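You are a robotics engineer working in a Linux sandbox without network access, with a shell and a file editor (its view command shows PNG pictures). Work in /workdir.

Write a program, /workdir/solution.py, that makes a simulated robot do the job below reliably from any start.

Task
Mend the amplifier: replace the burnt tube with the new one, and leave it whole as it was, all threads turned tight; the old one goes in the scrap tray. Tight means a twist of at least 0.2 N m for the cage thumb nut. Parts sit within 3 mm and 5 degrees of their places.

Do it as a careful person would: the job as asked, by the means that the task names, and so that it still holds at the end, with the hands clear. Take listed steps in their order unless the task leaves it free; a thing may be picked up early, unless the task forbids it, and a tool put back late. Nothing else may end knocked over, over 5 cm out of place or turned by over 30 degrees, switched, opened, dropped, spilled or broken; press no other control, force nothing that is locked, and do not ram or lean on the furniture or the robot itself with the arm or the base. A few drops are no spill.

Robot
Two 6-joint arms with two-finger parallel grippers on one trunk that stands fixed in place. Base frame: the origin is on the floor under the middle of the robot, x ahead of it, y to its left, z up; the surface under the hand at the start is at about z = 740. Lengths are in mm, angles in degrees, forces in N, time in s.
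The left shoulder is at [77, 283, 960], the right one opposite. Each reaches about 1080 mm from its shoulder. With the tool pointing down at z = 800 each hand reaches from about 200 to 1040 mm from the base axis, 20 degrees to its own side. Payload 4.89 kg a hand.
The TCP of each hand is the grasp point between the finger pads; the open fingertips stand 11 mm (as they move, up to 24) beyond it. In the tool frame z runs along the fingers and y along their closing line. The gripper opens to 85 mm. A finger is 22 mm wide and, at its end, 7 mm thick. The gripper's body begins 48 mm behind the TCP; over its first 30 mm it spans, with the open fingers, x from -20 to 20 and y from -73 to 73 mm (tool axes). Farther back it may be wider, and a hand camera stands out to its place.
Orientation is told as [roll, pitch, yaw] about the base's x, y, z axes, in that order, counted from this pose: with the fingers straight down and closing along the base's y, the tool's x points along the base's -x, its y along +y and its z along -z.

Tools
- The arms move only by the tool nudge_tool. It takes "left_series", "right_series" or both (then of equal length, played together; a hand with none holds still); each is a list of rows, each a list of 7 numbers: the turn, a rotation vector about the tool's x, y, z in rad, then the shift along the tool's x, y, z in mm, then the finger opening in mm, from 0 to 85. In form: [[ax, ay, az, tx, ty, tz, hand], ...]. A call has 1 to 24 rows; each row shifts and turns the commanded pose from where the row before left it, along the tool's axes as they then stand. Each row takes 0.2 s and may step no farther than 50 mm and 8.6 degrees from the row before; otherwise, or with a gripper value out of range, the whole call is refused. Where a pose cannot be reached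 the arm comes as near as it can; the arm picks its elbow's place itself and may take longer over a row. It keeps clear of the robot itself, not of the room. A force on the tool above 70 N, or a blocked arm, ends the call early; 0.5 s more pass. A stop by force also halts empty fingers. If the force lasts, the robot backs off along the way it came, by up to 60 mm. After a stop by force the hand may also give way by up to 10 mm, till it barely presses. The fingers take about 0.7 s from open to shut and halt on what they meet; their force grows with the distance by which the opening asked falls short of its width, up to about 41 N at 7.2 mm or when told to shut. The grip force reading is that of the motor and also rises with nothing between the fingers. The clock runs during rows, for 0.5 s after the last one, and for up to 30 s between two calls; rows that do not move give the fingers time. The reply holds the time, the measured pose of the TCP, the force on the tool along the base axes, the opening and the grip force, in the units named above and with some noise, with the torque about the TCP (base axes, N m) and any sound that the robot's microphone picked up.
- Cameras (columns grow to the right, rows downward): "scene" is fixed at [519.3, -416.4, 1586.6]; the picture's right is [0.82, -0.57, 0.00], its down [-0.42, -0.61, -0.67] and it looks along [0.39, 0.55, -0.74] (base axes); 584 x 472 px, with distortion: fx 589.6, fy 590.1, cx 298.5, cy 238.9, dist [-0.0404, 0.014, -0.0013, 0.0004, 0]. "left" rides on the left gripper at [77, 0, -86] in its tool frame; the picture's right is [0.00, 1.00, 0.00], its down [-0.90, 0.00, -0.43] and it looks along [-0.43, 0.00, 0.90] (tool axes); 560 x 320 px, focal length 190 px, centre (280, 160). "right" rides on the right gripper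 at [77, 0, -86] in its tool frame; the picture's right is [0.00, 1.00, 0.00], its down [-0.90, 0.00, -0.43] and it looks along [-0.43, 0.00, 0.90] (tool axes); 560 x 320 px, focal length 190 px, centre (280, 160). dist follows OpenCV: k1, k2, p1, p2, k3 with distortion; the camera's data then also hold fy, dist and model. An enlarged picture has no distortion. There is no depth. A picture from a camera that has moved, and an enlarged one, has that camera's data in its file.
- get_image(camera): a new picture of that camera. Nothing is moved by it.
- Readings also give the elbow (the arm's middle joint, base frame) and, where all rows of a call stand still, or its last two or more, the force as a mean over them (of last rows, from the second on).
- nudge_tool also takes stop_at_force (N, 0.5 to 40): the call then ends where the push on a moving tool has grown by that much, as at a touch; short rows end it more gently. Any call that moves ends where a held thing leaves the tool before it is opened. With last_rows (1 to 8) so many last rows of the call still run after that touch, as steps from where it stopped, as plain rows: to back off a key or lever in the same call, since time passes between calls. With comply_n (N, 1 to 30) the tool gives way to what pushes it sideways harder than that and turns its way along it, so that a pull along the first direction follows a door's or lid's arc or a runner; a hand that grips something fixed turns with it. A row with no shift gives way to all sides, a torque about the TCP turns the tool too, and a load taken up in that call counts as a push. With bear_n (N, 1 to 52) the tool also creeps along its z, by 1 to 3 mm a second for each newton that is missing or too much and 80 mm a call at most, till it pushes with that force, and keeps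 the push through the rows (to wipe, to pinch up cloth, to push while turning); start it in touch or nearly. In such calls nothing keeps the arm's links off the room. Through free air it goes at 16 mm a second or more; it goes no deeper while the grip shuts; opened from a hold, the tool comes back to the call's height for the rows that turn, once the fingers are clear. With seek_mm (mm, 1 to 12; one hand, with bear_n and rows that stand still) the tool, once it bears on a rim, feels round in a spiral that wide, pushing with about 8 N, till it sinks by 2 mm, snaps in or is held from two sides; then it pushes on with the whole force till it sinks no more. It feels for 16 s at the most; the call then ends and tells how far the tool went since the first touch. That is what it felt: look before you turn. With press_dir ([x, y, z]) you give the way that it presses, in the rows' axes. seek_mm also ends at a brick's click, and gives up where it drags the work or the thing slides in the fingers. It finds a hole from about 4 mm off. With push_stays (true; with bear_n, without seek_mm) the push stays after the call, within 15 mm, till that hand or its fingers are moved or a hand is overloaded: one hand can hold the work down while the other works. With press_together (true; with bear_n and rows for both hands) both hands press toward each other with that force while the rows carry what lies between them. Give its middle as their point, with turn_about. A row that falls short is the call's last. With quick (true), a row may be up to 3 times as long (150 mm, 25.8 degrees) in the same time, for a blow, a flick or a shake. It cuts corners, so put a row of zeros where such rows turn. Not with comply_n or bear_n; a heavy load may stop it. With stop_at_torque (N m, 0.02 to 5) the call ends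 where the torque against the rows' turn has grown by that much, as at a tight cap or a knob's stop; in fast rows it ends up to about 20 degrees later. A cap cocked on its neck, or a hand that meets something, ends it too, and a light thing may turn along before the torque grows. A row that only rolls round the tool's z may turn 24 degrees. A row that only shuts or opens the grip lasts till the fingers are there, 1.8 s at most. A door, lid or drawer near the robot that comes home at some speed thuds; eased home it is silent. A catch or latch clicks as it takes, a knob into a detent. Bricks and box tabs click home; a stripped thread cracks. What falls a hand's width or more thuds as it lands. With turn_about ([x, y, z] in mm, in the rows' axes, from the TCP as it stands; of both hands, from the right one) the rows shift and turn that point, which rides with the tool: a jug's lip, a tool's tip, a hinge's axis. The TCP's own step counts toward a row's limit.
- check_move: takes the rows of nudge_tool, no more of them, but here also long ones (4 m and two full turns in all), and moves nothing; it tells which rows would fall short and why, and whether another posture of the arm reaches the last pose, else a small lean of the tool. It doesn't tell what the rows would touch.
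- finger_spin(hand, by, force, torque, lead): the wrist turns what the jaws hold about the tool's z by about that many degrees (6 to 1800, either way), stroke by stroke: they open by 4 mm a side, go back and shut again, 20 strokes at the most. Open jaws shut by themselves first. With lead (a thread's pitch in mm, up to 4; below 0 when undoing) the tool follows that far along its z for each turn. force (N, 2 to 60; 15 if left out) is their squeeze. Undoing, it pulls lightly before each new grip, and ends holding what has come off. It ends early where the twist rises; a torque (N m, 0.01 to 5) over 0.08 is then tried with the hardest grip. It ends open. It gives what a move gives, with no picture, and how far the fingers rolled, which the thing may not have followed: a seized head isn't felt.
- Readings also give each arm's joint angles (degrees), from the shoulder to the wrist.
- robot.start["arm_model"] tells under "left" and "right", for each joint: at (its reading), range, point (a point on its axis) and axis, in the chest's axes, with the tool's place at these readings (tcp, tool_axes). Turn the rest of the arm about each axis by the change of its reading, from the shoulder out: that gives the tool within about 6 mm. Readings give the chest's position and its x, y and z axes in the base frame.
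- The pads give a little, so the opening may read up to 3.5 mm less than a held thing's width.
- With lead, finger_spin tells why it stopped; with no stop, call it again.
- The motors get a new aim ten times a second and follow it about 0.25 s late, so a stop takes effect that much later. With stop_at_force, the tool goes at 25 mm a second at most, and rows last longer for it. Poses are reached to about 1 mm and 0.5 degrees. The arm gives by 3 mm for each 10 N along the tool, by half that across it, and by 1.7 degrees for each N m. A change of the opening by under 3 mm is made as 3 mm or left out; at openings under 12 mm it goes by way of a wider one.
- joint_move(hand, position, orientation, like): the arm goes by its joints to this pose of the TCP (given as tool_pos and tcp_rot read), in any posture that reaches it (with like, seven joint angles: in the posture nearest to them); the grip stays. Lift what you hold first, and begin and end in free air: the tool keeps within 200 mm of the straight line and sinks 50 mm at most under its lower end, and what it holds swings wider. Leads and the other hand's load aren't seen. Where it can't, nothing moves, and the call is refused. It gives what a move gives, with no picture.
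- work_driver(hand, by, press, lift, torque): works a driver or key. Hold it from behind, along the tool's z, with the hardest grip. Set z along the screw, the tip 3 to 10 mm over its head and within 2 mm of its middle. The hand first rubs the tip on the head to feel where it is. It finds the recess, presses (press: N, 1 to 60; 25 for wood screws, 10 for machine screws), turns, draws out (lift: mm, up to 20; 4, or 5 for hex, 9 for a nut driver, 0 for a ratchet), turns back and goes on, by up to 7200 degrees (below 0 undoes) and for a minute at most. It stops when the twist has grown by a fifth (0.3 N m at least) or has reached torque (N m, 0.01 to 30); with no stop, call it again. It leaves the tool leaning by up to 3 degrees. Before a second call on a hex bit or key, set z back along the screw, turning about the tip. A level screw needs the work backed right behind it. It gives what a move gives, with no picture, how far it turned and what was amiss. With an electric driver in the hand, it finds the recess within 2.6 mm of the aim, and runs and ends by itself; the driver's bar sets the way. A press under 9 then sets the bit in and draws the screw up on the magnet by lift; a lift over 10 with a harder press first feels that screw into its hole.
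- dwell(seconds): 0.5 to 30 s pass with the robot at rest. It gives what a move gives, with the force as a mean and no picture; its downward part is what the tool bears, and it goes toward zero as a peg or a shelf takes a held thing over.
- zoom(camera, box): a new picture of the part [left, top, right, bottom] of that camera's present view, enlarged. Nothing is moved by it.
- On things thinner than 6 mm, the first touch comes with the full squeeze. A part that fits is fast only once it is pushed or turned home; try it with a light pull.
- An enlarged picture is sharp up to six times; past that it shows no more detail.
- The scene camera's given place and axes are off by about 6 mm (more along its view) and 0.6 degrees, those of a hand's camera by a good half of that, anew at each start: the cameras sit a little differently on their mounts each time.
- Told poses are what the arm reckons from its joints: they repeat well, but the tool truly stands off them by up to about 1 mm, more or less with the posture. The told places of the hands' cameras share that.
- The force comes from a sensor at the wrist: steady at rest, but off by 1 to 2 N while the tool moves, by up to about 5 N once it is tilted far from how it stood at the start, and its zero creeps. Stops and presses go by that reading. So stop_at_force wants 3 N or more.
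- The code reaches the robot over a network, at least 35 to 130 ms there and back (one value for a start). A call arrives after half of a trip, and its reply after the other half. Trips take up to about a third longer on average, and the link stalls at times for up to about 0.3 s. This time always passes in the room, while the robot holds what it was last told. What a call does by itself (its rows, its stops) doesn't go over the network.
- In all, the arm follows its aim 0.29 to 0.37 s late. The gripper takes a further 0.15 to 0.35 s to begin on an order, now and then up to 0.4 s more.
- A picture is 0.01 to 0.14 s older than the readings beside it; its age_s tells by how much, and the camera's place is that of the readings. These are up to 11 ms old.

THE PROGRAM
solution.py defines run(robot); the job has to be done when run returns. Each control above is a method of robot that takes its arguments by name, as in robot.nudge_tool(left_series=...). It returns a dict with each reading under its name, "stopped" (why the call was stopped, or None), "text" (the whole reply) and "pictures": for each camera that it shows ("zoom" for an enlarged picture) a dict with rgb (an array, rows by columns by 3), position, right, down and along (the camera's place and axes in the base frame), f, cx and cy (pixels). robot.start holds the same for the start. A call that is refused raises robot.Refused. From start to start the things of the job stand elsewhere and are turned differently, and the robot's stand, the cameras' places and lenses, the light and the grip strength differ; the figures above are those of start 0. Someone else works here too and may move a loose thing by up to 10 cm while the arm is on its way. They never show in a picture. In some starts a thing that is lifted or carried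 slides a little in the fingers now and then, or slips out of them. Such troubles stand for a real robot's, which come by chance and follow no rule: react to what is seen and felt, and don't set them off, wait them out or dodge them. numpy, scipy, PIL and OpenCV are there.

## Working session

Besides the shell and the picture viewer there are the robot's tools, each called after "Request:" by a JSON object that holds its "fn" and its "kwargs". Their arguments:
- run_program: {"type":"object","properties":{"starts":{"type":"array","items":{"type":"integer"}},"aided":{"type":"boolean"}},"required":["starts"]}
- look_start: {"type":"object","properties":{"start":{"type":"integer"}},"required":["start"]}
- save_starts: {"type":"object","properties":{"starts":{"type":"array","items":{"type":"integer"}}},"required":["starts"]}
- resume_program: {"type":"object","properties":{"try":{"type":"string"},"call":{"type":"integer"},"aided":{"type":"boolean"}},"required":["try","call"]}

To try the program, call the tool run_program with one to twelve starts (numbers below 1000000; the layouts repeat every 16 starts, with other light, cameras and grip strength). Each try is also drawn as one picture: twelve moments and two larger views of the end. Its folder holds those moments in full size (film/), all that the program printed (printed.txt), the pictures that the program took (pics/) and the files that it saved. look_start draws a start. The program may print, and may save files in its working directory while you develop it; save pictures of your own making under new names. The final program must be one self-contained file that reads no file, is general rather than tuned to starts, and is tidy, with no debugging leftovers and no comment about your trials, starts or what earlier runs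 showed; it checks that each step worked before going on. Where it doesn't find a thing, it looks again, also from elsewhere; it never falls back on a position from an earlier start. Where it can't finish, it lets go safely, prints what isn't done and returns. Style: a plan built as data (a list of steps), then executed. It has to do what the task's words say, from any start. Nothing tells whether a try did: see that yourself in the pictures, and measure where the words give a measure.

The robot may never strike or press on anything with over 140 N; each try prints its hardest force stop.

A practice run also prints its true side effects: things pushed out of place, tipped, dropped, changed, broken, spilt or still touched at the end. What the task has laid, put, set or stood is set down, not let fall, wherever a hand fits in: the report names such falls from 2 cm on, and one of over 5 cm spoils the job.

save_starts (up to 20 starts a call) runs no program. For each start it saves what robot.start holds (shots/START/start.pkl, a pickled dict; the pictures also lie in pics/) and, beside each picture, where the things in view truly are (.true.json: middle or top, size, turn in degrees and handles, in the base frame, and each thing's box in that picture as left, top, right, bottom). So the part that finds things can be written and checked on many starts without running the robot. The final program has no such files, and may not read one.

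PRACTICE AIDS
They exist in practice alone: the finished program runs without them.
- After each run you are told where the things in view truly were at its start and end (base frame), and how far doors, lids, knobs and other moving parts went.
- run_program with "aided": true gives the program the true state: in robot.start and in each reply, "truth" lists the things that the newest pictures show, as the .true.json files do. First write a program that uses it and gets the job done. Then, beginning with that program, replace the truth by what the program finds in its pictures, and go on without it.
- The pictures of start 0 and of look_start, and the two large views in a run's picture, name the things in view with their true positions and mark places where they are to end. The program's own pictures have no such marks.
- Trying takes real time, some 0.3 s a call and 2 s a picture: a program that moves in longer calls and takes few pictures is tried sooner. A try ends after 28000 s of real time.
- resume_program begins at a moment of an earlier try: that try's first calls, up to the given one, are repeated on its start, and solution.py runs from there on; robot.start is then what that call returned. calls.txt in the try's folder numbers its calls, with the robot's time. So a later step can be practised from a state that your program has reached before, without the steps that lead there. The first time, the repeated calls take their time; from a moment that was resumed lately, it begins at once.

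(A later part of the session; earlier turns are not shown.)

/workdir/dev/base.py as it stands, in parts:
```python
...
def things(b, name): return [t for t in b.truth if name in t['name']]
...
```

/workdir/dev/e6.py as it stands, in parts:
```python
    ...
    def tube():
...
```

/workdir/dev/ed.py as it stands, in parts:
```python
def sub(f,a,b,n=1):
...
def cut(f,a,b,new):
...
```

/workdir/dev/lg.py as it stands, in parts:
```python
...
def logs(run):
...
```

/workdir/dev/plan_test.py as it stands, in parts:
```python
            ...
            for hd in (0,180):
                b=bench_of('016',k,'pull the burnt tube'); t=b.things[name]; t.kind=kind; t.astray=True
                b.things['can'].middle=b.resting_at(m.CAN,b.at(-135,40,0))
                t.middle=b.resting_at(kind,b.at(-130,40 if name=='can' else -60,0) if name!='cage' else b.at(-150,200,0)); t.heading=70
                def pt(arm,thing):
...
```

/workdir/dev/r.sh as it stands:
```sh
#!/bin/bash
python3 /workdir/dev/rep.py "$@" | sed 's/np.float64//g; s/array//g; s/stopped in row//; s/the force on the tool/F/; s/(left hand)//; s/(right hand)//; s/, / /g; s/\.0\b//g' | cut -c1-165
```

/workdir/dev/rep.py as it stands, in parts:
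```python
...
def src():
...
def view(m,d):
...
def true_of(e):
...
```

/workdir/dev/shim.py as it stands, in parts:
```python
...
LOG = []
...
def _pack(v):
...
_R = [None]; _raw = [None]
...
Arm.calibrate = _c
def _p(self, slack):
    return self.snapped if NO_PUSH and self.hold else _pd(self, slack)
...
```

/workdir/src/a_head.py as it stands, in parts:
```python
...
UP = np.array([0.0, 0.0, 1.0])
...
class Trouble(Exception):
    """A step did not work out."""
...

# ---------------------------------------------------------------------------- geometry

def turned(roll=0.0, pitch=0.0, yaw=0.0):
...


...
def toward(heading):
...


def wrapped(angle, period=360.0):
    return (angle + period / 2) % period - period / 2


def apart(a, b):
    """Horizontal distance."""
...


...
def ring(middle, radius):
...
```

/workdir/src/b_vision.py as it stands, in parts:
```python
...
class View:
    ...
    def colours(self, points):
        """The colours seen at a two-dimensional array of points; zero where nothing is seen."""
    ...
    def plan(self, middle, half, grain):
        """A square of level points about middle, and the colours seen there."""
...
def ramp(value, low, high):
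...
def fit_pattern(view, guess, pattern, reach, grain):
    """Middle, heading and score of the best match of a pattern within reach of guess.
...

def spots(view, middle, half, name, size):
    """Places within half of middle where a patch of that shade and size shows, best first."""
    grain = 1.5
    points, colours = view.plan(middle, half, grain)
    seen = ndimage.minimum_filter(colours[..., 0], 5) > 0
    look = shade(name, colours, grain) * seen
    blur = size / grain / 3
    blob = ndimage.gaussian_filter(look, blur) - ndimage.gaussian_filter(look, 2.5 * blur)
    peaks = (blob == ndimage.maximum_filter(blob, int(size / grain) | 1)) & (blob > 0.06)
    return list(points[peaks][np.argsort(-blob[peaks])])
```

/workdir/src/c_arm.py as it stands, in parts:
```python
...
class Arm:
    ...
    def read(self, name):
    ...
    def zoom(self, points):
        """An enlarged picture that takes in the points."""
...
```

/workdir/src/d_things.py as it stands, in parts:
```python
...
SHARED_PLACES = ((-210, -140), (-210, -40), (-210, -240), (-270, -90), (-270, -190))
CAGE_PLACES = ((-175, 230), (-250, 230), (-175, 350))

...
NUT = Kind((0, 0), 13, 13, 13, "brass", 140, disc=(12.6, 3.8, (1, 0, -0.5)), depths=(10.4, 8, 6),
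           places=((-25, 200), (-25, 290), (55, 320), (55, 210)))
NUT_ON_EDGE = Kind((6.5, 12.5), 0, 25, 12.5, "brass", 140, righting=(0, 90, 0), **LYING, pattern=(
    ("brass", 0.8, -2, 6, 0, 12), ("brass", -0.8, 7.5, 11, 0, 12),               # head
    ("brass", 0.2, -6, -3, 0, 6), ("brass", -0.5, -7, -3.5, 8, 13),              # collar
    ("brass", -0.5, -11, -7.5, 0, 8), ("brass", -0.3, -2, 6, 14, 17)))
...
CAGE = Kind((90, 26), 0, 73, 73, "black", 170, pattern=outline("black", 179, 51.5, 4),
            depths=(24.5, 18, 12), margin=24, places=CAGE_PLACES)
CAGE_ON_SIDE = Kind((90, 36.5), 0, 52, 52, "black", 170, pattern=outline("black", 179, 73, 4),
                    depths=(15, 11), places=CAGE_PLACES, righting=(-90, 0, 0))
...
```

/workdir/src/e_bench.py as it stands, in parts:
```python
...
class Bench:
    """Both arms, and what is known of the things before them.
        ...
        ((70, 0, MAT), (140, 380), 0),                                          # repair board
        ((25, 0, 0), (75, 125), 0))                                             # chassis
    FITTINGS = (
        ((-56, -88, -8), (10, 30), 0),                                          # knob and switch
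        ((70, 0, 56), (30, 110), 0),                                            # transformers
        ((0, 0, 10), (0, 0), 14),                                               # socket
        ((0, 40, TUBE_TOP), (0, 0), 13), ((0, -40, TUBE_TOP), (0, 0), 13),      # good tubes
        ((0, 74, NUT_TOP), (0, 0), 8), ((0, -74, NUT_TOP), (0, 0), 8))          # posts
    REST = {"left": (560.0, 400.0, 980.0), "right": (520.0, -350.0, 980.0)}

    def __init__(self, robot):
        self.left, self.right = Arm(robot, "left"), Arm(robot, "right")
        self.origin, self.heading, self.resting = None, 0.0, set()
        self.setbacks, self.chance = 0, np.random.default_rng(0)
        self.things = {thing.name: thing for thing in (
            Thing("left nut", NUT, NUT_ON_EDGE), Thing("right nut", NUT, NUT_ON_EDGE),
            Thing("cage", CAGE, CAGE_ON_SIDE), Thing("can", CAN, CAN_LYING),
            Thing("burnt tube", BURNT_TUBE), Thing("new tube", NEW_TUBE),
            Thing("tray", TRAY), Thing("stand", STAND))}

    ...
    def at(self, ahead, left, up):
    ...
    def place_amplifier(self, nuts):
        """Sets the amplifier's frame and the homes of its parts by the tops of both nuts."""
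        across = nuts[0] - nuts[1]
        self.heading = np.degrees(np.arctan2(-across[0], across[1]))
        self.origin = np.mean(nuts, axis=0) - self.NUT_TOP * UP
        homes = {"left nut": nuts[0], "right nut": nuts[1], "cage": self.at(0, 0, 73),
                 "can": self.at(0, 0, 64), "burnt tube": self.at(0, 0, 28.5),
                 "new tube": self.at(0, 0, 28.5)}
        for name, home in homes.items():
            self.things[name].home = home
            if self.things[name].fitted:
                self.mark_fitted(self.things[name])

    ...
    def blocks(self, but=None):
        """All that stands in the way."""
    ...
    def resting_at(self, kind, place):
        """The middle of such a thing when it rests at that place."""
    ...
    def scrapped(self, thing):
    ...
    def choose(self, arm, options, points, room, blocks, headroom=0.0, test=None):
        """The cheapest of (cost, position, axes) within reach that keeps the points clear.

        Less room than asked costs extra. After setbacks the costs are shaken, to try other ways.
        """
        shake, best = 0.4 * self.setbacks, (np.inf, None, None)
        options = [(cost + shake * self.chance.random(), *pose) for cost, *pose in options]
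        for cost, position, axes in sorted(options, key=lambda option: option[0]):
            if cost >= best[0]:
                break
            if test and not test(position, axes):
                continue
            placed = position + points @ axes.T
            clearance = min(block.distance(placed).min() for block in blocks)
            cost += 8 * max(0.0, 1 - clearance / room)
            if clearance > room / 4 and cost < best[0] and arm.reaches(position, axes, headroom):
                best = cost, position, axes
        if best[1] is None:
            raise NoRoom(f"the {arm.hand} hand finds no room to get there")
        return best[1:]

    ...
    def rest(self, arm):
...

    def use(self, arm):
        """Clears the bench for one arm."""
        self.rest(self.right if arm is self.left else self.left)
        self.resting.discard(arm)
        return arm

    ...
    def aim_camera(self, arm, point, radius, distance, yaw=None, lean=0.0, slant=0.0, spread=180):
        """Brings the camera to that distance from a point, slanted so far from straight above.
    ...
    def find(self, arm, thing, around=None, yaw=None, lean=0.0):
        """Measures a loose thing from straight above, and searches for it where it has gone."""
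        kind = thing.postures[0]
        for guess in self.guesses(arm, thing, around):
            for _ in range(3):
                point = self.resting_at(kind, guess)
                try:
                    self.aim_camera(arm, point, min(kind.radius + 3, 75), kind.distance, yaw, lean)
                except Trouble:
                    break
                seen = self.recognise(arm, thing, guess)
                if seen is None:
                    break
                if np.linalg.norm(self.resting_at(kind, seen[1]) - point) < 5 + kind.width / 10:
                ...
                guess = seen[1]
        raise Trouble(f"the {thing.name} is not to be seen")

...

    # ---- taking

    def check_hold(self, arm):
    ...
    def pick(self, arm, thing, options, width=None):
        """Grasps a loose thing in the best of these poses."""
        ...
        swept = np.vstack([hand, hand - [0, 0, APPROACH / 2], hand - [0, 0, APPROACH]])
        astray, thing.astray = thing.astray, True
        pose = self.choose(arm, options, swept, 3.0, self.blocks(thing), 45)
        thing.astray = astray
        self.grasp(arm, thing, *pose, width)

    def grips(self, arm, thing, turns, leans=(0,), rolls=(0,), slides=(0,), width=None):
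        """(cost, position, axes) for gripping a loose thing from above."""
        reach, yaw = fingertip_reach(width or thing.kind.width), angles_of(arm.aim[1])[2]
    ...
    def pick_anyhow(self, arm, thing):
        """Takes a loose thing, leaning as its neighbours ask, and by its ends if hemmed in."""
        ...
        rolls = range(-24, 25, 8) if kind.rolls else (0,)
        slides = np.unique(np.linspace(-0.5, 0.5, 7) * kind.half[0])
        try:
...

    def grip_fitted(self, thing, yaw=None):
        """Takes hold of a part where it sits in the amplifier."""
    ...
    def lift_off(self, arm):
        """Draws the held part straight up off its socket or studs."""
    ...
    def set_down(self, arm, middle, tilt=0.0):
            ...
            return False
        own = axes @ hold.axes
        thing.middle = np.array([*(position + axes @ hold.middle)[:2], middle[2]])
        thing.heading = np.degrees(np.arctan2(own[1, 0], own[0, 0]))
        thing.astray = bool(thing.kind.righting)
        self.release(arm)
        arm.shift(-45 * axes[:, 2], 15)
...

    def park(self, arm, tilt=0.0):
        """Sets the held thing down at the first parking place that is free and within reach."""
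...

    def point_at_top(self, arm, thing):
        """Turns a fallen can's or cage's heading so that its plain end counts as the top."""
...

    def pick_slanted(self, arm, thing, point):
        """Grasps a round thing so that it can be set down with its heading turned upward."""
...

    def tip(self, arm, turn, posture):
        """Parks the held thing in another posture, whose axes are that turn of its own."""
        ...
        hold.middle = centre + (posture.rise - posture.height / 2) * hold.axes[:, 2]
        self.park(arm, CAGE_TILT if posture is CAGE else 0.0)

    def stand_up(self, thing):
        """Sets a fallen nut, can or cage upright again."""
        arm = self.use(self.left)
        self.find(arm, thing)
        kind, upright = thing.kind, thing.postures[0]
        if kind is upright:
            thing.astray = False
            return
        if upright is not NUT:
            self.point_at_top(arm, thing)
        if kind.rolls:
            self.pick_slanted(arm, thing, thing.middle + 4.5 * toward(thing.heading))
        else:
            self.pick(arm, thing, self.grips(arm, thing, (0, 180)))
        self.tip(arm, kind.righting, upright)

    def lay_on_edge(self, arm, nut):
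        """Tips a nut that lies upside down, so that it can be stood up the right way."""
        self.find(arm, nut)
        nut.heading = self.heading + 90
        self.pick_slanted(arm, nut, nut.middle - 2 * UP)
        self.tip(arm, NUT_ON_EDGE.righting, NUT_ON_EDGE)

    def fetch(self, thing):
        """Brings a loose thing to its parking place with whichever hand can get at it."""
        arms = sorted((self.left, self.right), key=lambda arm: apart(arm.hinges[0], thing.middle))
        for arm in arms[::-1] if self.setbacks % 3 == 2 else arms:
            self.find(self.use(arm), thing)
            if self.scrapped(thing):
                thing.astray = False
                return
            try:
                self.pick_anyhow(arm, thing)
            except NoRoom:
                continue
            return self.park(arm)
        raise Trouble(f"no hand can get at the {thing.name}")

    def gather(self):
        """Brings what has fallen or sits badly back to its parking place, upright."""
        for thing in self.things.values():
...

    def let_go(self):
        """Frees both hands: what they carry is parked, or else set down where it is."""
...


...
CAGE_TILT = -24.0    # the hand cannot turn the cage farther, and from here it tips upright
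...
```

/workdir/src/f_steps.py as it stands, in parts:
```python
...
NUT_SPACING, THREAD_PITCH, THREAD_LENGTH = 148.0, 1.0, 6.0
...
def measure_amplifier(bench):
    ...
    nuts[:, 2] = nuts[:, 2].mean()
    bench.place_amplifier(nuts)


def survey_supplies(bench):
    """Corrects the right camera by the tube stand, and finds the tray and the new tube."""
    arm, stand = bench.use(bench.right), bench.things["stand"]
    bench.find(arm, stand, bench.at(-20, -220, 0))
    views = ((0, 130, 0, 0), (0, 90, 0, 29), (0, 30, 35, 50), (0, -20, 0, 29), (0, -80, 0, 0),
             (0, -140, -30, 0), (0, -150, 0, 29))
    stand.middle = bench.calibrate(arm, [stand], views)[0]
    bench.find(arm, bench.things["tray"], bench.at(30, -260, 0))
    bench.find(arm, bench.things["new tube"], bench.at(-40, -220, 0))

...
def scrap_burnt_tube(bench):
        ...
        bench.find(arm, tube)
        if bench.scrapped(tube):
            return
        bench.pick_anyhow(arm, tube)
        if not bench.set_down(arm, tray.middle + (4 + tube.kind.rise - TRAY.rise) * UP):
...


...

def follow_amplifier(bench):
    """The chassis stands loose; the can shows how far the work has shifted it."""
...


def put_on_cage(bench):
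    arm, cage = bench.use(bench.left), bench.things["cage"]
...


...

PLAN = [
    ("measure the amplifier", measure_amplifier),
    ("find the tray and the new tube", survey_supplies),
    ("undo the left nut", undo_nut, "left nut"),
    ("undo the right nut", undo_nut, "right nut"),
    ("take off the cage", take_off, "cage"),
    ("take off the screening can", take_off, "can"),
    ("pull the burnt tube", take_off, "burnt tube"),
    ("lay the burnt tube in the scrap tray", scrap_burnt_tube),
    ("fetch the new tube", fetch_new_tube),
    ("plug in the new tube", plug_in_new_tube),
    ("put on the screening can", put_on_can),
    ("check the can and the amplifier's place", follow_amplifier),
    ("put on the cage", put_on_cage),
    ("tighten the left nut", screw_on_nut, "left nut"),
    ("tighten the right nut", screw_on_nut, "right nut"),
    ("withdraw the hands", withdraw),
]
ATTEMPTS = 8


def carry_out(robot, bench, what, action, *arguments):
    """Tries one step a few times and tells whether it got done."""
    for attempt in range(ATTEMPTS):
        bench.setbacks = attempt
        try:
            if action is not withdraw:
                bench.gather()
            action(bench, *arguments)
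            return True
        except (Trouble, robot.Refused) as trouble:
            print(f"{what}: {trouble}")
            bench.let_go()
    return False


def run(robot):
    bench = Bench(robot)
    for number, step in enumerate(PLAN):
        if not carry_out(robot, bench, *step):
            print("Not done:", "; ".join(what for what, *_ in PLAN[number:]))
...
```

```bash
cd /workdir; dev/r.sh 018 35 | grep "==" | tr '\n' ' ' | cut -c1-600; echo; dev/r.sh 018 35 199 250 | grep -v "^       " | cut -c1-110 | awk 'NR<=14 || NR>40'; dev/r.sh 018 39 125 131 | cut -c1-150;  dev/r.sh 018 32 350 368 | cut -c1-140
```

```text
== measure the amplifier 0 == find the tray and the new tube 37.6 == undo the left nut 96.2 == undo the right nut 197 == take off the cage 289.4 == take off the screening can 311.3 == pull the burnt tube 330.9 == lay the burnt tube in the scrap tray 351.9 == fetch the new tube 399.8 == plug in the new tube 435.3 == put on the screening can 474 == check the can and the amplifier's place 812.6 == put on the cage 814.9 == tighten the left nut 841.5 == tighten the right nut 991.4 == withdraw the hands 1088.1 

199 493.9 l [6] [870.9 188.7 894.8] [0.2 0.1 90] F [0.1 -0.2 -0.3] T -0.02 w 42.4  
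200 496.4 l [9 5] [870.7 188.6 859.3] [0.2 0.1 90] F [0.4 -0.4 0.1] T -0.01 w 42.4  
201 497.8 l [1] [870.7 188.7 859.1] [0.2 0.1 90] F [0.4 -0.3 0.1] T 0 w 28  
202 500 l [8 40] [870.8 188.8 891.2] [0.2 0.1 90] F [0.3 -0.3 -0.6] T -0.02 w 28  
203 504.1 l [17] [735.5 228 833.5] [-0.1 0.2 0.3] F [0.5 -0.2 -0.6] T -0.02 w 28  
204 505.2 l [2] [735.3 229.3 833.7] [-0.1 0.2 0.4] F [0.4 -0.1 -0.7] T 0 w 28  
205 508.1 l [14 4] [735.2 229.2 796.5] [-0.1 0.3 0.4] F [0.5 0 -0.1] T 0 w 28  12 : F changed 
206 509.3 l [1] [735.1 229.2 796.5] [-0.1 0.2 -0.1] F [0.3 0.4 0.2] T -0.02 w 42  
207 511 l [5] [734.8 228.9 841.3] [-0.1 0.2 -0.1] F [0.5 -0.2 -0.3] T -0.01 w 42  
208 514.9 l [16] [735.9 306.1 854.3] [-0.2 0 89.4] F [0.6 -0.4 -0.6] T -0.01 w 85.2  
   measure CAN_LYING [735.6 229.2 752.9] -> [([725.38 219.   752.95]) (-144) (0.28)] NONE ([736 230 771] 179 0
   measure CAN [735.6 229.2 800.9] -> [([735.54 228.96 800.95]) (14.03)] ok ([736 230 771] 179 0)
210 517.6 l [8] [735.7 228.7 832.6] [0 -0.1 59.9] F [0.3 -0.2 0.2] T -0.02 w 41.6  
211 520.1 l [9 5] [736 228.6 796.3] [0 -0.1 59.9] F [0.2 -0.4 0.2] T -0.01 w 41.6  
238 555.4 l [2] [869.1 186.5 868.3] [0 0.1 89.9] F [0.8 0.7 -0.1] T -0.02 w 29.2  
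239 556.8 l [6 4] [869.3 186.6 865.4] [0 0.1 89.9] F [0.8 -0.3 0.4] T -0.01 w 29.2  3 : F changed  
240 557.8 l [2] [869.2 186.6 868.6] [0 0.2 89.9] F [0.8 -0.1 -0.3] T -0.02 w 29.2  
241 558.9 l [2] [871.5 190.6 868.5] [0.1 0.3 89.9] F [-0.8 -2.4 -0.7] T -0.02 w 29.2  
242 560.1 l [6 4] [871.3 190.6 865.5] [0 0.2 89.9] F [0.1 -0.8 0] T 0 w 29.2  3 : F changed  
243 561.1 l [2] [871.3 191 868.3] [0.1 0.3 89.9] F [-1.4 -2.3 -1] T -0.02 w 29.2  
244 562.2 l [2] [869.7 191.2 868.5] [-0.2 0.1 89.9] F [1 -2.9 -0.5] T -0.01 w 29.2  
245 563.4 l [6 4] [869.2 191.2 865.2] [-0.1 -0.1 89.9] F [0.7 -1.7 0.5] T -0.01 w 29.2  3 : F changed  
246 564.4 l [2] [869.4 191.1 868.1] [-0.1 0 89.9] F [0.4 -2.9 -0.9] T -0.02 w 29.2  
247 565.5 l [2] [870.5 186.3 868.1] [-0.1 -0.2 89.9] F [0.9 -0.2 -0.2] T -0.01 w 29.2  
248 566.7 l [6 4] [870.1 186.3 865.5] [-0.1 -0.2 89.9] F [0.6 -0.2 -0.2] T 0 w 29.2  3 : F changed  
249 567.7 l [2] [870.3 186.3 868] [-0.1 -0.2 89.9] F [0.5 -0.1 -0.3] T -0.03 w 29.2  
250 568.8 l [2] [870.3 191.3 867.9] [0.1 0.4 90.4] F [0.9 -4 -0.8] T 0.01 w 29.2  
125 316.3 l [13] [814.7 496.8 934] [-0.4 -0.3 40.1] F [-0.1 0 -0.5] T 0.01 w 85.2  
   spots brass [([804. 396.]) ([756. 614.]) ([664. 614.]) ([705. 657.])]
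   spots brass [([831. 369.]) ([759. 690.]) ([609. 701.]) ([676. 701.])]
   spots brass [([852. 366.])]
127 319.4 l [11] [911 414.6 818] [-0.2 -0.1 40] F [-0.1 -0.1 0.3] T 0.01 w 85.2  
   measure NUT_ON_EDGE [851.7 366.2 763.5] -> [([843.61 366.82 763.54]) (-40.5) (0.24)] NONE ([848 362 761] 158 38)
   measure NUT [851.7 366.2 764. ] -> None NONE ([848 362 761] 158 38)
   TROUBLE the right nut is not to be seen gather/fetch/find
129 324.2 l [20] [559.3 400.2 978.1] [-0.2 -0.3 0] F [0.2 0.1 -0.2] T 0.01 w 85.2  
   TROUBLE the right nut is not to be seen gather/fetch/find
130 334.6 r [5] [520 -349.7 979.9] [0.1 0 0.1] F [0.5 -0.1 0] T -0.01 w 85.2  
131 339.5 l [21] [927.5 361.9 818.7] [-0.2 -0.3 0] F [0.1 -0.4 0.1] T 0.02 w 85.2  
   measure CAGE_ON_SIDE [695.7 368.5 790.4] -> [([691.75 386.9  790.36]) (-30) (0.36)] NONE ([710 391 782] -30 15)
   measure CAGE [695.7 368.5 811.4] -> [([703.75 385.3  811.36]) (-30) (0.54)] ok ([710 391 782] -30 15)
351 850.1 l [5] [760.6 385.5 881.3] [-0.1 11.8 -0.1] F [-1.1 -0.2 -0.1] T 0 w 85.1  
   measure CAGE_ON_SIDE [703.7 385.3 790.4] -> [([695.75 397.3  790.36]) (-30) (0.3)] NONE ([710 391 782] -30 15)
   measure CAGE [703.7 385.3 811.4] -> [([703.75 384.5  811.36]) (-30) (0.48)] NONE ([710 391 782] -30 15)
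353 853.6 l [9] [701.8 368.5 968.2] [0.2 0 -0.1] F [-0.5 -0.2 -0.5] T 0.02 w 85.1  
   spots black [([690. 382.])]
   spots black [([699. 386.])]
355 856.3 l [9] [755.3 386 881] [0 11.9 -0.1] F [-1.1 0 0.5] T 0.03 w 85.1  
   measure CAGE_ON_SIDE [698.7 386.5 790.4] -> [([697.15 396.9  790.36]) (-30) (0.32)] NONE ([710 391 782] -30 15)
   measure CAGE [698.7 386.5 811.4] -> [([703.55 384.9  811.36]) (-30) (0.51)] ok ([710 391 782] -30 15)
357 859.9 l [9] [702.8 384.4 842.4] [-0.2 -0.1 -30] F [-0.7 -0.2 -0.1] T 0.02 w 75.9  
358 862.4 l [9 5] [703.1 384.5 805.8] [-0.2 -0.1 -30] F [-0.7 -0.4 0.2] T 0.04 w 75.9  
359 864.5 l [1] [703.4 385.9 809.8] [0.6 0 -29.9] F [-2.6 3.1 7.7] T 0.03 w 54.5  
360 866.3 l [1] [703.3 385.8 809.7] [0.6 0.2 -29.9] F [-0.8 -0.7 -0.3] T 0.02 w 76.6  
361 867.4 l [2] [703 384.7 842.3] [-0.1 0 -29.9] F [-0.5 -0.2 -0.3] T 0 w 76.6  
   TROUBLE the fingers missed the cage put_on_cage/pick_upright/pick/grasp
362 870 l [9] [760 385 881] [-0.2 11.8 -0.3] F [-1.4 0.1 0.3] T 0.02 w 85.1  
   measure CAGE_ON_SIDE [703.5 384.9 790.4] -> [([713.15 371.3  790.36]) (-30.5) (0.4)] NONE ([706 385 776] -30 0)
   measure CAGE [703.5 384.9 811.4] -> [([705.95 384.1  811.36]) (-30.5) (0.75)] ok ([706 385 776] -30 0)
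364 876.4 l [24] [705 383.3 842.3] [-0.1 0.1 149.4] F [-0.4 -0.3 0] T 0.03 w 76.6  
365 877.3 l [1] [705.1 383.4 842.5] [-0.1 0.2 149.4] F [-0.5 -0.3 0.2] T 0.04 w 76.6  
366 879.8 l [9 5] [705.5 383.2 806] [-0.1 0.2 149.4] F [-0.7 -0.2 0] T 0.03 w 76.6  
367 881.9 l [1] [705.6 383.3 806.2] [-0.1 0.2 149.4] F [-1.3 0 -0.1] T 0.02 w 52.1  
368 887 l [22] [868.8 138.2 964.9] [-0.3 0.5 89.9] F [-0.8 0.1 -2.1] T 0.03 w 52.1  
```

```bash
cd /workdir; python3 - <<'EOF'
import sys; sys.path.insert(0,'/workdir/dev')
from rep import *
l=logs('018')[35]
for e in l:
    if e['t']=='call' and 'pos' in e and 211<e['n']<470 and ('stop_at_force' in e['args'] or e['n']<216 or e['n']>440):
        if e['n']<275 or e['n']>430: print(e['n'],e['pos'],e['F'],e['w'],' '.join(e['extra'])[:30], end=' | ' if e['n']%2 else '\n')
# number of probes per step over all runs
print()
for run in ('017','018'):
  for k,l in logs(run).items():
    st=[e for e in l if e['t']=='step']; o=[]
    for a,b in zip(st,st[1:]):
        if a['what'].startswith(('plug','put on','tighten')): 
            c=[e for e in l if e['t']=='call' and a['n']<e['n']<=b['n'] and e['args'].get('stop_at_force')==4]; o.append((len(c),c[0]['w']) if 'can' in a['what'] and c else len(c))
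    print(k,o,end=' ')
EOF
```

```text
212 [736.0, 228.6, 796.3] [0.1, -0.3, 0.5] 29.2 
213 [868.9, 187.2, 926.4] [0.4, -0.3, -0.4] 29.2  | 214 [870.8, 188.4, 926.0] [0.4, -0.3, -0.4] 29.2 
215 [870.7, 188.5, 865.9] [1.0, -0.1, 0.0] 29.2  | 218 [870.2, 187.7, 866.0] [0.1, -0.4, 0.1] 29.2 
221 [870.5, 190.0, 865.7] [0.3, -0.1, 0.0] 29.2  | 224 [871.8, 188.3, 865.7] [0.7, -0.5, 0.2] 29.2 
227 [868.7, 187.6, 865.9] [0.4, -0.1, 0.6] 29.2  | 230 [871.0, 189.9, 865.8] [0.3, -0.6, 0.0] 29.2 
233 [869.4, 189.6, 865.8] [0.4, -0.1, 0.2] 29.2  | 236 [871.6, 186.8, 865.6] [0.3, -0.1, 0.2] 29.2 
239 [869.3, 186.6, 865.4] [0.8, -0.3, 0.4] 29.2  | 242 [871.3, 190.6, 865.5] [0.1, -0.8, 0.0] 29.2 
245 [869.2, 191.2, 865.2] [0.7, -1.7, 0.5] 29.2  | 248 [870.1, 186.3, 865.5] [0.6, -0.2, -0.2] 29.2 
251 [870.6, 191.2, 865.3] [0.6, -0.4, 0.6] 29.2  | 255 [872.3, 189.0, 865.2] [-0.5, -0.5, -0.1] 29.2  | 259 [867.7, 189.3, 865.2] [0.3, -0.7, 0.9] 29.2  | 262 [872.4, 187.7, 865.1] [-3.1, 1.6, 0.0] 29.2 
264 [872.4, 187.7, 865.1] [0.5, 0.0, 0.1] 29.2 
267 [868.2, 187.1, 865.1] [1.5, 0.4, 0.3] 29.2  | 271 [872.4, 189.9, 865.0] [-1.2, -2.5, 0.6] 29.2  | 273 [872.3, 189.9, 865.0] [0.3, -0.3, 0.4] 29.2  | 434 [869.2, 186.6, 863.9] [1.1, 0.6, 0.4] 28.4 
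438 [871.8, 191.0, 864.6] [-0.2, -1.1, 0.0] 28.4 
441 [868.2, 191.2, 867.3] [7.7, -11.7, -1.8] 28.4  | 442 [868.2, 191.0, 866.6] [1.7, -1.0, -0.7] 28.4 
443 [868.2, 191.0, 868.7] [1.0, -0.5, -0.6] 28.4  | 444 [870.5, 186.2, 869.5] [1.7, 8.0, -0.4] 28.4 
445 [870.5, 186.1, 869.4] [0.9, 12.2, -0.1] 28.4  | 446 [870.4, 186.2, 868.9] [0.6, 0.6, -0.7] 28.4 
447 [870.5, 186.1, 872.4] [1.0, -0.5, -0.6] 28.4  | 448 [870.2, 191.6, 872.3] [-0.1, -7.8, -1.0] 28.4 
449 [870.1, 191.8, 872.3] [-0.3, -12.4, 0.2] 28.4  | 450 [869.8, 191.6, 863.6] [0.5, -1.5, -0.2] 28.4 
451 [869.9, 191.7, 871.0] [0.6, -0.3, -0.8] 28.4  | 452 [872.7, 187.7, 870.4] [-5.8, 5.2, -1.0] 28.4 
453 [872.8, 187.4, 870.4] [-10.1, 9.9, -1.6] 28.4  | 454 [872.7, 187.3, 870.2] [-0.5, 0.0, -0.5] 28.4 
455 [872.9, 187.3, 871.9] [-2.1, 1.3, -0.9] 28.4  | 456 [870.3, 191.6, 872.9] [0.8, -8.1, -0.7] 28.4 
457 [870.2, 191.8, 872.9] [0.3, -11.7, -1.0] 28.4  | 458 [870.2, 191.4, 869.7] [0.7, -1.1, -0.2] 28.4 
459 [870.1, 191.5, 872.9] [1.2, -0.4, -0.6] 28.4  | 460 [867.9, 187.8, 872.8] [7.4, 4.1, -0.8] 28.4 
461 [867.8, 187.5, 872.8] [10.0, 7.2, -1.0] 28.4  | 462 [868.6, 186.9, 865.5] [1.1, 0.6, -0.4] 28.4 
463 [868.6, 186.8, 863.7] [0.5, -0.3, 2.3] 28.4  | 464 [868.7, 186.7, 863.7] [-0.3, -0.4, 7.3] 28.4 
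465 [868.9, 186.7, 863.7] [-1.5, 0.0, 12.7] 28.4  | 466 [868.7, 186.7, 863.6] [-0.6, -1.0, 17.4] 28.4 
467 [868.7, 186.7, 863.5] [-0.8, -0.8, 22.6] 28.4  | 468 [869.7, 188.3, 854.3] [3.1, 3.9, 13.4] 28.4 heard: snap
469 [869.6, 188.3, 854.3] [7.7, 1.8, 0.6] 28.4  | 
0 [1, (1, 28.1), 2, 1, 5] 2 [2, (9, 28.1), 28, 1, 8] 4 [1, (1, 27.9), 2, 2, 4] 5 [1, (1, 28.1), 2, 1, 3] 12 [14, (37, 28.1), 2, 1, 4] 13 [1, (1, 28.1), 2, 1, 1] 14 [2, (23, 28.1), 2, 1, 2] 22 [1, (1, 27.9), 1] 23 [1, (1, 28.1), 2, 1, 4] 24 [1, (1, 28.1), 3, 1, 1] 25 [1, (1, 28.0), 2, 1, 1] 30 [1, (1, 28.0), 3, 1, 2] 32 [3, (1, 28.1), 4, 10, 1] 33 [0] 34 [] 35 [5, (84, 28.0), 2, 2, 1] 36 [0] 37 [5, (6, 28.0), 132] 38 [1, (1, 28.0), 2, 1, 4] 39 [1, (7, 29.2), 3, 1, 1] 40 [1, (2, 29.3), 3, 3, 2] 41 [] 42 [] 43 [1, (1, 29.1), 4, 1, 2] 
```

```bash
cd /workdir; cat > /tmp/t.py <<'EOF'
import sys; sys.path.insert(0,'/workdir/dev')
from rep import *
from scipy import ndimage
m=src(); up=[];inv=[]
for run in ('017','018'):
  for k,l in logs(run).items():
    for e in l:
        if e['t']=='measure' and e['name']=='CAGE' and e['out']:
            v=view(m,e['view']); c,h=e['out']; t=true_of(e)
            if not t or t['tilt'] not in (0,180) or m.apart(c,e['guess'])>10: continue
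            a,b=np.meshgrid(np.arange(-64,64,.5),np.arange(-23.5,23.6,.5))
            col=v.colours(c+a[...,None]*m.toward(h)+b[...,None]*m.toward(h+90))[...,1]; L=np.log(col+10)
            pl=v.plan(c,100,2)[1][...,1]; usual=np.percentile(pl[pl>0],70)
            hp=L-ndimage.uniform_filter1d(L,17,axis=1)
            (inv if t['tilt'] else up).append((np.median(col)/usual,L.std(),hp.std(1).max(),np.median(col)))
np.set_printoptions(precision=3,suppress=True)
print(len(up),np.percentile(up,[0,10,50,90,100],axis=0).T); print(len(inv),np.percentile(inv,[0,50,100],axis=0).T)
EOF
python3 /tmp/t.py
cat > /tmp/t2.py <<'EOF'
import sys; sys.path.insert(0,'/workdir/dev')
from rep import *
from scipy import ndimage
m=src(); old=m.shade
def new(name,colours,grain):
    s=old(name,colours,grain)
    if name!='grey': return s
    light=np.log(cv2.GaussianBlur(colours,(0,0),0.8)+6)
    st=max(1,int(3/grain)); ground=ndimage.median_filter(light[::st,::st],(17,17,1))
    ground=cv2.resize(ground,light.shape[1::-1])
    return s*m.ramp(np.abs(light-ground).max(2),0.1,0.3)
rows=[]
for run in ('017','018'):
  for k,l in logs(run).items():
    cnt=0
    for e in l:
        if e['t']=='measure' and e['name']=='NEW_TUBE':
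            t=true_of(e); near=t and m.apart(t['centre'],e['guess'])<22 and abs(t['centre'][2]-e['guess'][2])<6
            if not near and t and m.apart(t['centre'],e['guess'])<60: continue
            if not near:
                cnt+=1
                if e['raw'][2]<.4: continue
            v=view(m,e['view']); r=[]
            for f in (old,new):
                m.shade=f; o=m.fit_pattern(v,e['guess'],m.NEW_TUBE.pattern,25,.3); r+=[o[2],m.apart(o[0],t['centre']) if near else -1, m.wrapped(o[1]-t['yaw']-90) if near else 0]
            rows.append((bool(near),e['guess'][2]>800,k,e['n'],*r))
R=np.array(rows,float); np.set_printoptions(precision=2,suppress=True,linewidth=150)
s=(R[:,0]==1)&(R[:,1]==0); print(s.sum(),np.percentile(R[s,4:],[0,5,50,95,100],axis=0))
print(R[(R[:,0]==1)&(R[:,1]==1),2:][:8]); s=R[:,0]==0; print(s.sum(),np.sort(R[s,4])[-8:],np.sort(R[s,7])[-8:])
EOF
python3 /tmp/t2.py
```

```text
30 [[ 0.261  0.265  0.28   0.322  0.354]
 [ 0.039  0.049  0.059  0.075  0.129]
 [ 0.012  0.013  0.022  0.046  0.052]
 [34.483 35.357 41.305 45.501 50.655]]
7 [[ 0.113  0.116  0.121]
 [ 0.304  0.32   0.335]
 [ 0.441  0.481  0.555]
 [14.733 15.948 16.624]]
88 [[   0.59    0.15 -180.      0.57    0.15 -180.  ]
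 [   0.85    0.54 -180.      0.75    0.54 -180.  ]
 [   0.93    1.53   -1.      0.87    1.51   -1.25]
 [   1.02    2.59  179.      0.97    2.75  179.  ]
 [   1.06    3.56  179.5     0.98    3.56  179.5 ]]
[[  33.    209.      0.55    2.44 -173.      0.69    2.16    7.  ]
 [  36.    270.      0.54    1.53    0.5     0.67    1.73    0.  ]
 [  36.    286.      0.49    1.45   -1.      0.59    1.66   -1.5 ]
 [  36.    318.      0.53    1.52    0.5     0.67    1.52    0.5 ]
 [  36.    347.      0.52    1.36    1.      0.65    1.36    0.5 ]
 [  36.    366.      0.52    1.66   -1.      0.62    1.66   -1.  ]
 [  36.    377.      0.52    2.32    1.      0.63    2.32    1.  ]
 [  36.    401.      0.52    1.8     0.5     0.62    2.2   179.5 ]]
42 [0.59 0.59 0.59 0.59 0.59 0.6  0.6  0.6 ] [0.49 0.49 0.5  0.51 0.51 0.53 0.55 0.56]
```

```bash
cd /workdir; cat > /tmp/e.py <<'EOF'
import sys; sys.path.insert(0,'/workdir/dev')
from ed import *
# keep clear of the resting hand
sub('e_bench.py','REST = {"left": (560.0, 400.0, 980.0), "right": (520.0, -350.0, 980.0)}','REST = {"left": (500.0, 440.0, 980.0), "right": (500.0, -380.0, 980.0)}')
sub('e_bench.py','''            if test and not test(position, axes):
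                continue
''','''            crowded = min(apart(position, other), apart(position - 200 * axes[:, 2], other)) < 270
            if crowded or (test and not test(position, axes)):
                continue
''')
sub('e_bench.py','''        shake, best = 0.4 * self.setbacks, (np.inf, None, None)
''','''        shake, best = 0.4 * self.setbacks, (np.inf, None, None)
        other = self.REST[self.partner(arm).hand]
''')
sub('e_bench.py','''    def use(self, arm):
        """Clears the bench for one arm."""
        self.rest(self.right if arm is self.left else self.left)''','''    def partner(self, arm):
        return self.right if arm is self.left else self.left

    def use(self, arm):
        """Clears the bench for one arm."""
        self.rest(self.partner(arm))''')
# chassis edges
sub('b_vision.py','def spots(','''def fit_rim(view, points, outward):
    """Shift and turn about the points' frame origin of a rim that has green all round it."""


def spots(''')
cut('b_vision.py','def fit_rim','def spots(','''def green_gaps(view, points, outward):
    """How far outside each point a green ground begins; NaN where none shows."""
    out = np.arange(-20, 20, 0.2)
    colours = np.log(view.colours(points[:, None] + outward[:, None] * out[:, None]) + 6)
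    green = ramp(colours[..., 1] - colours[..., 0], 0.05, 0.3)
    rise = ndimage.gaussian_filter1d(green, 4, order=1, mode="nearest")
    return np.where(rise.max(1) > 0.05, out[rise.argmax(1)], np.nan)


''')
sub('e_bench.py','''    # ---- taking
''','''    def chassis_offset(self):
        """How far ahead, left and turned the edges of the chassis show off their places."""
        arm = self.use(self.left)
        self.aim_camera(arm, self.at(-40, 0, 0), 30, 290, self.heading, spread=0)
        front = [(-50, left, -1, 0) for left in range(-50, 116, 5)]
        sides = [(ahead, 125 * side, 0, side) for ahead in range(-42, 30, 4) for side in (-1, 1)]
        ahead, left, to_ahead, to_left = np.transpose(front + sides)
        points = np.array([self.at(*place, 0) for place in zip(ahead, left)])
        outward = np.column_stack([to_ahead, to_left, 0 * left]) @ turned(yaw=self.heading).T
        gaps = green_gaps(arm.zoom(np.vstack([points + 25 * outward, points])), points, outward)
        slopes = np.column_stack([to_ahead, to_left, np.radians(ahead * to_left - left * to_ahead)])
        seen = ~np.isnan(gaps)
        fit = optimize.least_squares(lambda offset: slopes[seen] @ offset - gaps[seen], np.zeros(3),
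                                     loss="soft_l1", f_scale=0.3)
        agreeing = np.abs(slopes @ fit.x - gaps) < 1.5
        if min(agreeing[:len(front)].sum(), agreeing[len(front):].sum()) < 10:
            raise Trouble("the edges of the chassis do not show")
        return fit.x

    # ---- taking
''')
sub('e_bench.py','''        self.origin, self.heading, self.resting = None, 0.0, set()
''','''        self.origin, self.heading, self.resting = None, 0.0, set()
        self.first_offset = None
''')
cut('f_steps.py','def follow_amplifier','def put_on_cage','')
sub('f_steps.py','''    bench.place_amplifier(nuts)

''','''    bench.place_amplifier(nuts)
    bench.first_offset = bench.chassis_offset()


def follow_amplifier(bench):
    """The chassis stands loose, and the work may have shifted it."""
    with suppress(Trouble):
        ahead, left, turn = bench.chassis_offset() - bench.first_offset
        nuts = [turned(yaw=turn) @ [0, side * NUT_SPACING / 2, bench.NUT_TOP] for side in (1, -1)]
        bench.place_amplifier([bench.at(*nut + [ahead, left, 0]) for nut in nuts])

''')
cut('f_steps.py','PLAN = [','def run','''PLAN = [
    ("measure the amplifier", measure_amplifier),
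    ("find the tray and the new tube", survey_supplies),
    ("undo the left nut", undo_nut, "left nut"),
    ("undo the right nut", undo_nut, "right nut"),
    ("take off the cage", take_off, "cage"),
    ("take off the screening can", take_off, "can"),
    ("pull the burnt tube", take_off, "burnt tube"),
    ("lay the burnt tube in the scrap tray", scrap_burnt_tube),
    ("fetch the new tube", fetch_new_tube),
    ("check the amplifier's place", follow_amplifier),
    ("plug in the new tube", plug_in_new_tube),
    ("check the amplifier's place", follow_amplifier),
    ("put on the screening can", put_on_can),
    ("check the amplifier's place", follow_amplifier),
    ("put on the cage", put_on_cage),
    ("tighten the right nut", screw_on_nut, "right nut"),
    ("tighten the left nut", screw_on_nut, "left nut"),
    ("withdraw the hands", withdraw),
]
ATTEMPTS = 10


def carry_out(robot, bench, what, action, *arguments):
    """Tries one step a few times and tells whether it got done."""
    for attempt in range(ATTEMPTS):
        bench.setbacks = attempt
        try:
            if attempt and action not in (measure_amplifier, withdraw):
                bench.gather()
                follow_amplifier(bench)
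            action(bench, *arguments)
            return True
        except (Trouble, robot.Refused) as trouble:
            print(f"{what}: {trouble}")
            bench.let_go()
    return False


''')
sub('d_things.py','places=((-25, 200), (-25, 290), (55, 320), (55, 210)))','places=((-25, 290), (-25, 205), (55, 320), (55, 210)))')
sub('d_things.py','CAGE_PLACES = ((-175, 230), (-250, 230), (-175, 350))','CAGE_PLACES = ((-185, 230), (-250, 230), (-185, 350))')
# astray bookkeeping
sub('e_bench.py','''        astray, thing.astray = thing.astray, True
        pose = self.choose(arm, options, swept, 3.0, self.blocks(thing), 45)
        thing.astray = astray
''','''        try:
            pose = self.choose(arm, options, swept, 3.0, self.blocks(thing), 45)
        except NoRoom:
            thing.astray = True
            raise
''')
sub('e_bench.py','''        thing.astray = bool(thing.kind.righting)
''','')
sub('e_bench.py','np.unique(np.linspace(-0.5, 0.5, 7) * kind.half[0])','np.unique(np.linspace(-1, 1, 9) * min(kind.half[0], 45))')
cut('e_bench.py','    def point_at_top','    def pick_slanted','''    def roughness(self, arm, middle, along, across):
        """How uneven a face looks that reaches so far to either side of its middle."""
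        a, b = np.meshgrid(np.linspace(-1, 1, 120), np.linspace(-1, 1, 40))
        points = middle + a[..., None] * along + b[..., None] * across
        colours = arm.zoom(ring(middle, np.linalg.norm(along) + 25)).colours(points)
        return float(np.log(colours[..., 0] + 10).std())

    def point_at_top(self, arm, thing):
        """Turns a fallen can's or cage's heading so that its plain end counts as the top."""
        kind, upright, looks = thing.kind, thing.postures[0], []
        centre = thing.middle + (kind.height / 2 - kind.rise) * UP
        for turn in (0, 180):
            out = turned(yaw=thing.heading + turn) @ turned(*kind.righting) @ UP
            face = centre + upright.height / 2 * out
            self.aim_camera(arm, face, 15, 160, heading_of(-out), 25, 50, spread=30)
            looks.append(self.roughness(arm, face, upright.length / 3 * np.cross(out, UP),
                                        kind.height / 3 * UP))
        thing.heading += 180 * (looks[0] > looks[1])

''')
sub('a_head.py','def wrapped(','''def heading_of(way):
    return float(np.degrees(np.arctan2(way[1], way[0])))


def wrapped(''')
sub('e_bench.py','''        across = nuts[0] - nuts[1]
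        self.heading = np.degrees(np.arctan2(-across[0], across[1]))
''','''        self.heading = heading_of(nuts[0] - nuts[1]) - 90
''')
sub('e_bench.py','''        own = axes @ hold.axes
        thing.middle = np.array([*(position + axes @ hold.middle)[:2], middle[2]])
        thing.heading = np.degrees(np.arctan2(own[1, 0], own[0, 0]))
''','''        thing.middle = np.array([*(position + axes @ hold.middle)[:2], middle[2]])
        thing.heading = heading_of(axes @ hold.axes[:, 0])
''')
sub('e_bench.py','self.park(arm, CAGE_TILT if posture is CAGE else 0.0)','self.park(arm, CAGE_TILT if CAGE in thing.postures else 0.0)')
cut('e_bench.py','    def stand_up','    def let_go','''    def stand_up(self, thing):
        """Gives a fallen nut, can or cage a quarter turn, or notes that it stands upright."""
        arm = self.use(self.left)
        self.find(arm, thing)
        kind, upright = thing.kind, thing.postures[0]
        if kind is CAGE and self.roughness(arm, thing.middle, 62 * toward(thing.heading),
                                           22 * toward(thing.heading + 90)) > 0.18:
            self.pick(arm, thing, self.grips(arm, thing, (0, 180)))
            self.tip(arm, CAGE_ON_SIDE.righting, CAGE_ON_SIDE)
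        elif kind is upright:
            thing.astray = False
        else:
            if upright is not NUT:
                self.point_at_top(arm, thing)
            if kind.rolls:
                self.pick_slanted(arm, thing, thing.middle + 4.5 * toward(thing.heading))
            else:
                self.pick(arm, thing, self.grips(arm, thing, (0, 180)))
            self.tip(arm, kind.righting, upright)

    def lay_on_edge(self, arm, nut):
        """Tips a nut that lies upside down, so that it can be stood up the right way."""
        self.find(arm, nut)
        nut.heading, nut.astray = self.heading + 90, True
        self.pick_slanted(arm, nut, nut.middle - 2 * UP)
        self.tip(arm, NUT_ON_EDGE.righting, NUT_ON_EDGE)

    def fetch(self, thing):
        """Brings a loose thing to a parking place with whichever hand can get at it."""
        for arm in sorted((self.left, self.right), key=lambda arm: apart(arm.hinges[0], thing.middle)):
            with suppress(NoRoom, NotSeen):
                self.find(self.use(arm), thing)
                if not self.scrapped(thing):
                    self.pick_anyhow(arm, thing)
                    self.park(arm)
                thing.astray = len(thing.postures) > 1    # it may have fallen over
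                return
        raise Trouble(f"no hand finds a way to take the {thing.name}")

    def gather(self):
        """Brings what has fallen or sits badly back to a parking place, upright."""
        for thing in self.things.values():
            if thing.astray and thing.fitted:
                try:
                    self.grip_fitted(thing)
                except Trouble:
                    thing.fitted, thing.middle = False, self.resting_at(thing.kind, thing.home)
                else:
                    thing.astray = False
                    self.lift_off(self.left)
                    self.park(self.left)
            if thing.astray:
                self.fetch(thing)
            for _ in range(4):
                if thing.astray:
                    self.stand_up(thing)
            if thing.astray:
                raise Trouble(f"the {thing.name} does not stand upright")

''')
sub('a_head.py','''# ---------------------------------------------------------------------------- geometry''','''class NotSeen(Trouble):
    """A thing does not show in a hand's camera."""


# ---------------------------------------------------------------------------- geometry''')
sub('e_bench.py','raise Trouble(f"the {thing.name} is not to be seen")','raise NotSeen(f"the {thing.name} is not to be seen")')
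sub('f_steps.py','''        if bench.scrapped(tube):
            return''','''        if bench.scrapped(tube):
            tube.astray = False
            return''')
s=open('/workdir/dev/shim.py').read()
s=s.replace("def _p(self, slack):","""_co, _ro, _gg = Bench.chassis_offset, Bench.roughness, green_gaps
def green_gaps(view, points, outward):
    out = _gg(view, points, outward); LOG.append(dict(t='gaps', n=_R[0].n, view=_pack(view), points=points, outward=outward, out=out)); return out
def _o(self):
    out = _co(self); LOG.append(dict(t='offset', n=_R[0].n, out=out, origin=self.origin, heading=self.heading, truth=_R[0].last_truth)); return out
Bench.chassis_offset = _o
def _r(self, *a):
    out = _ro(self, *a); LOG.append(dict(t='rough', n=_R[0].n, out=out, truth=_R[0].last_truth)); return out
Bench.roughness = _r
def _p(self, slack):""")
open('/workdir/dev/shim.py','w').write(s)
EOF
python3 /tmp/e.py; sed -i 's/np.arange(-23.5,23.6,.5)/np.arange(-22,22.1,.5)/' /tmp/t.py; python3 /tmp/t.py | grep -v "^ \[ *[34][0-9]\."
sed -i "s/t.kind=kind; t.astray=True/t.kind=kind; t.astray=True; b.roughness=lambda *a:0.05/; s/b.at(-150,200,0)/b.at(-170,200,0)/" dev/plan_test.py; python3 dev/plan_test.py 2>&1 | awk 'NR<=14 || /TROUBLE|unreach|Error/' | head -30; python3 dev/plan_test.py | grep -c "ok True False"
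```

```text
30 [[ 0.261  0.265  0.28   0.322  0.354]
 [ 0.038  0.048  0.059  0.071  0.127]
 [ 0.012  0.012  0.022  0.043  0.05 ]
7 [[ 0.111  0.114  0.118]
 [ 0.278  0.291  0.31 ]
 [ 0.441  0.481  0.555]
 [14.406 15.685 16.356]]
   grasp left new tube [861.  71. 772.] [   0.   10. -120.] 53.0
   release [660. 100. 744.] [   0.   -2. -150.]
3.8174896240234375
1 cage 0
   grasp left cage [699. 340. 791.] [ 0.  0. 70.] None
   release [684. 370. 773.] [ 0.  0. 90.]
   grasp left cage [684. 370. 791.] [ 0.  0. 90.] None
   release [717. 389. 771.] [ 66.  -0. 120.]
      unreachable [735. 399. 781.] [ 66.  -0. 120.]
      unreachable [744. 404. 785.] [ 66.  -0. 120.]
      unreachable [753. 410. 790.] [ 66.  -0. 120.]
      unreachable [753. 410. 790.] [ 66.  -0. 120.]
      unreachable [753. 410. 810.] [ 66.  -0. 120.]
      unreachable [753. 410. 830.] [ 66.  -0. 120.]
      unreachable [753. 410. 830.] [ 66.  -0. 120.]
      unreachable [741. 403. 784.] [-66.   0. -60.]
      unreachable [753. 410. 790.] [-66.   0. -60.]
      unreachable [753. 410. 790.] [-66.   0. -60.]
      unreachable [753. 410. 810.] [-66.   0. -60.]
      unreachable [753. 410. 830.] [-66.   0. -60.]
      unreachable [753. 410. 830.] [-66.   0. -60.]
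      unreachable [741. 403. 783.] [ 66.  -0. 120.]
      unreachable [753. 410. 789.] [ 66.  -0. 120.]
      unreachable [753. 410. 789.] [ 66.  -0. 120.]
      unreachable [753. 410. 810.] [ 66.  -0. 120.]
      unreachable [753. 410. 830.] [ 66.  -0. 120.]
      unreachable [753. 410. 830.] [ 66.  -0. 120.]
      unreachable [735. 400. 780.] [-66.   0. -60.]
      unreachable [744. 405. 785.] [-66.   0. -60.]
      unreachable [753. 410. 789.] [-66.   0. -60.]
54
```

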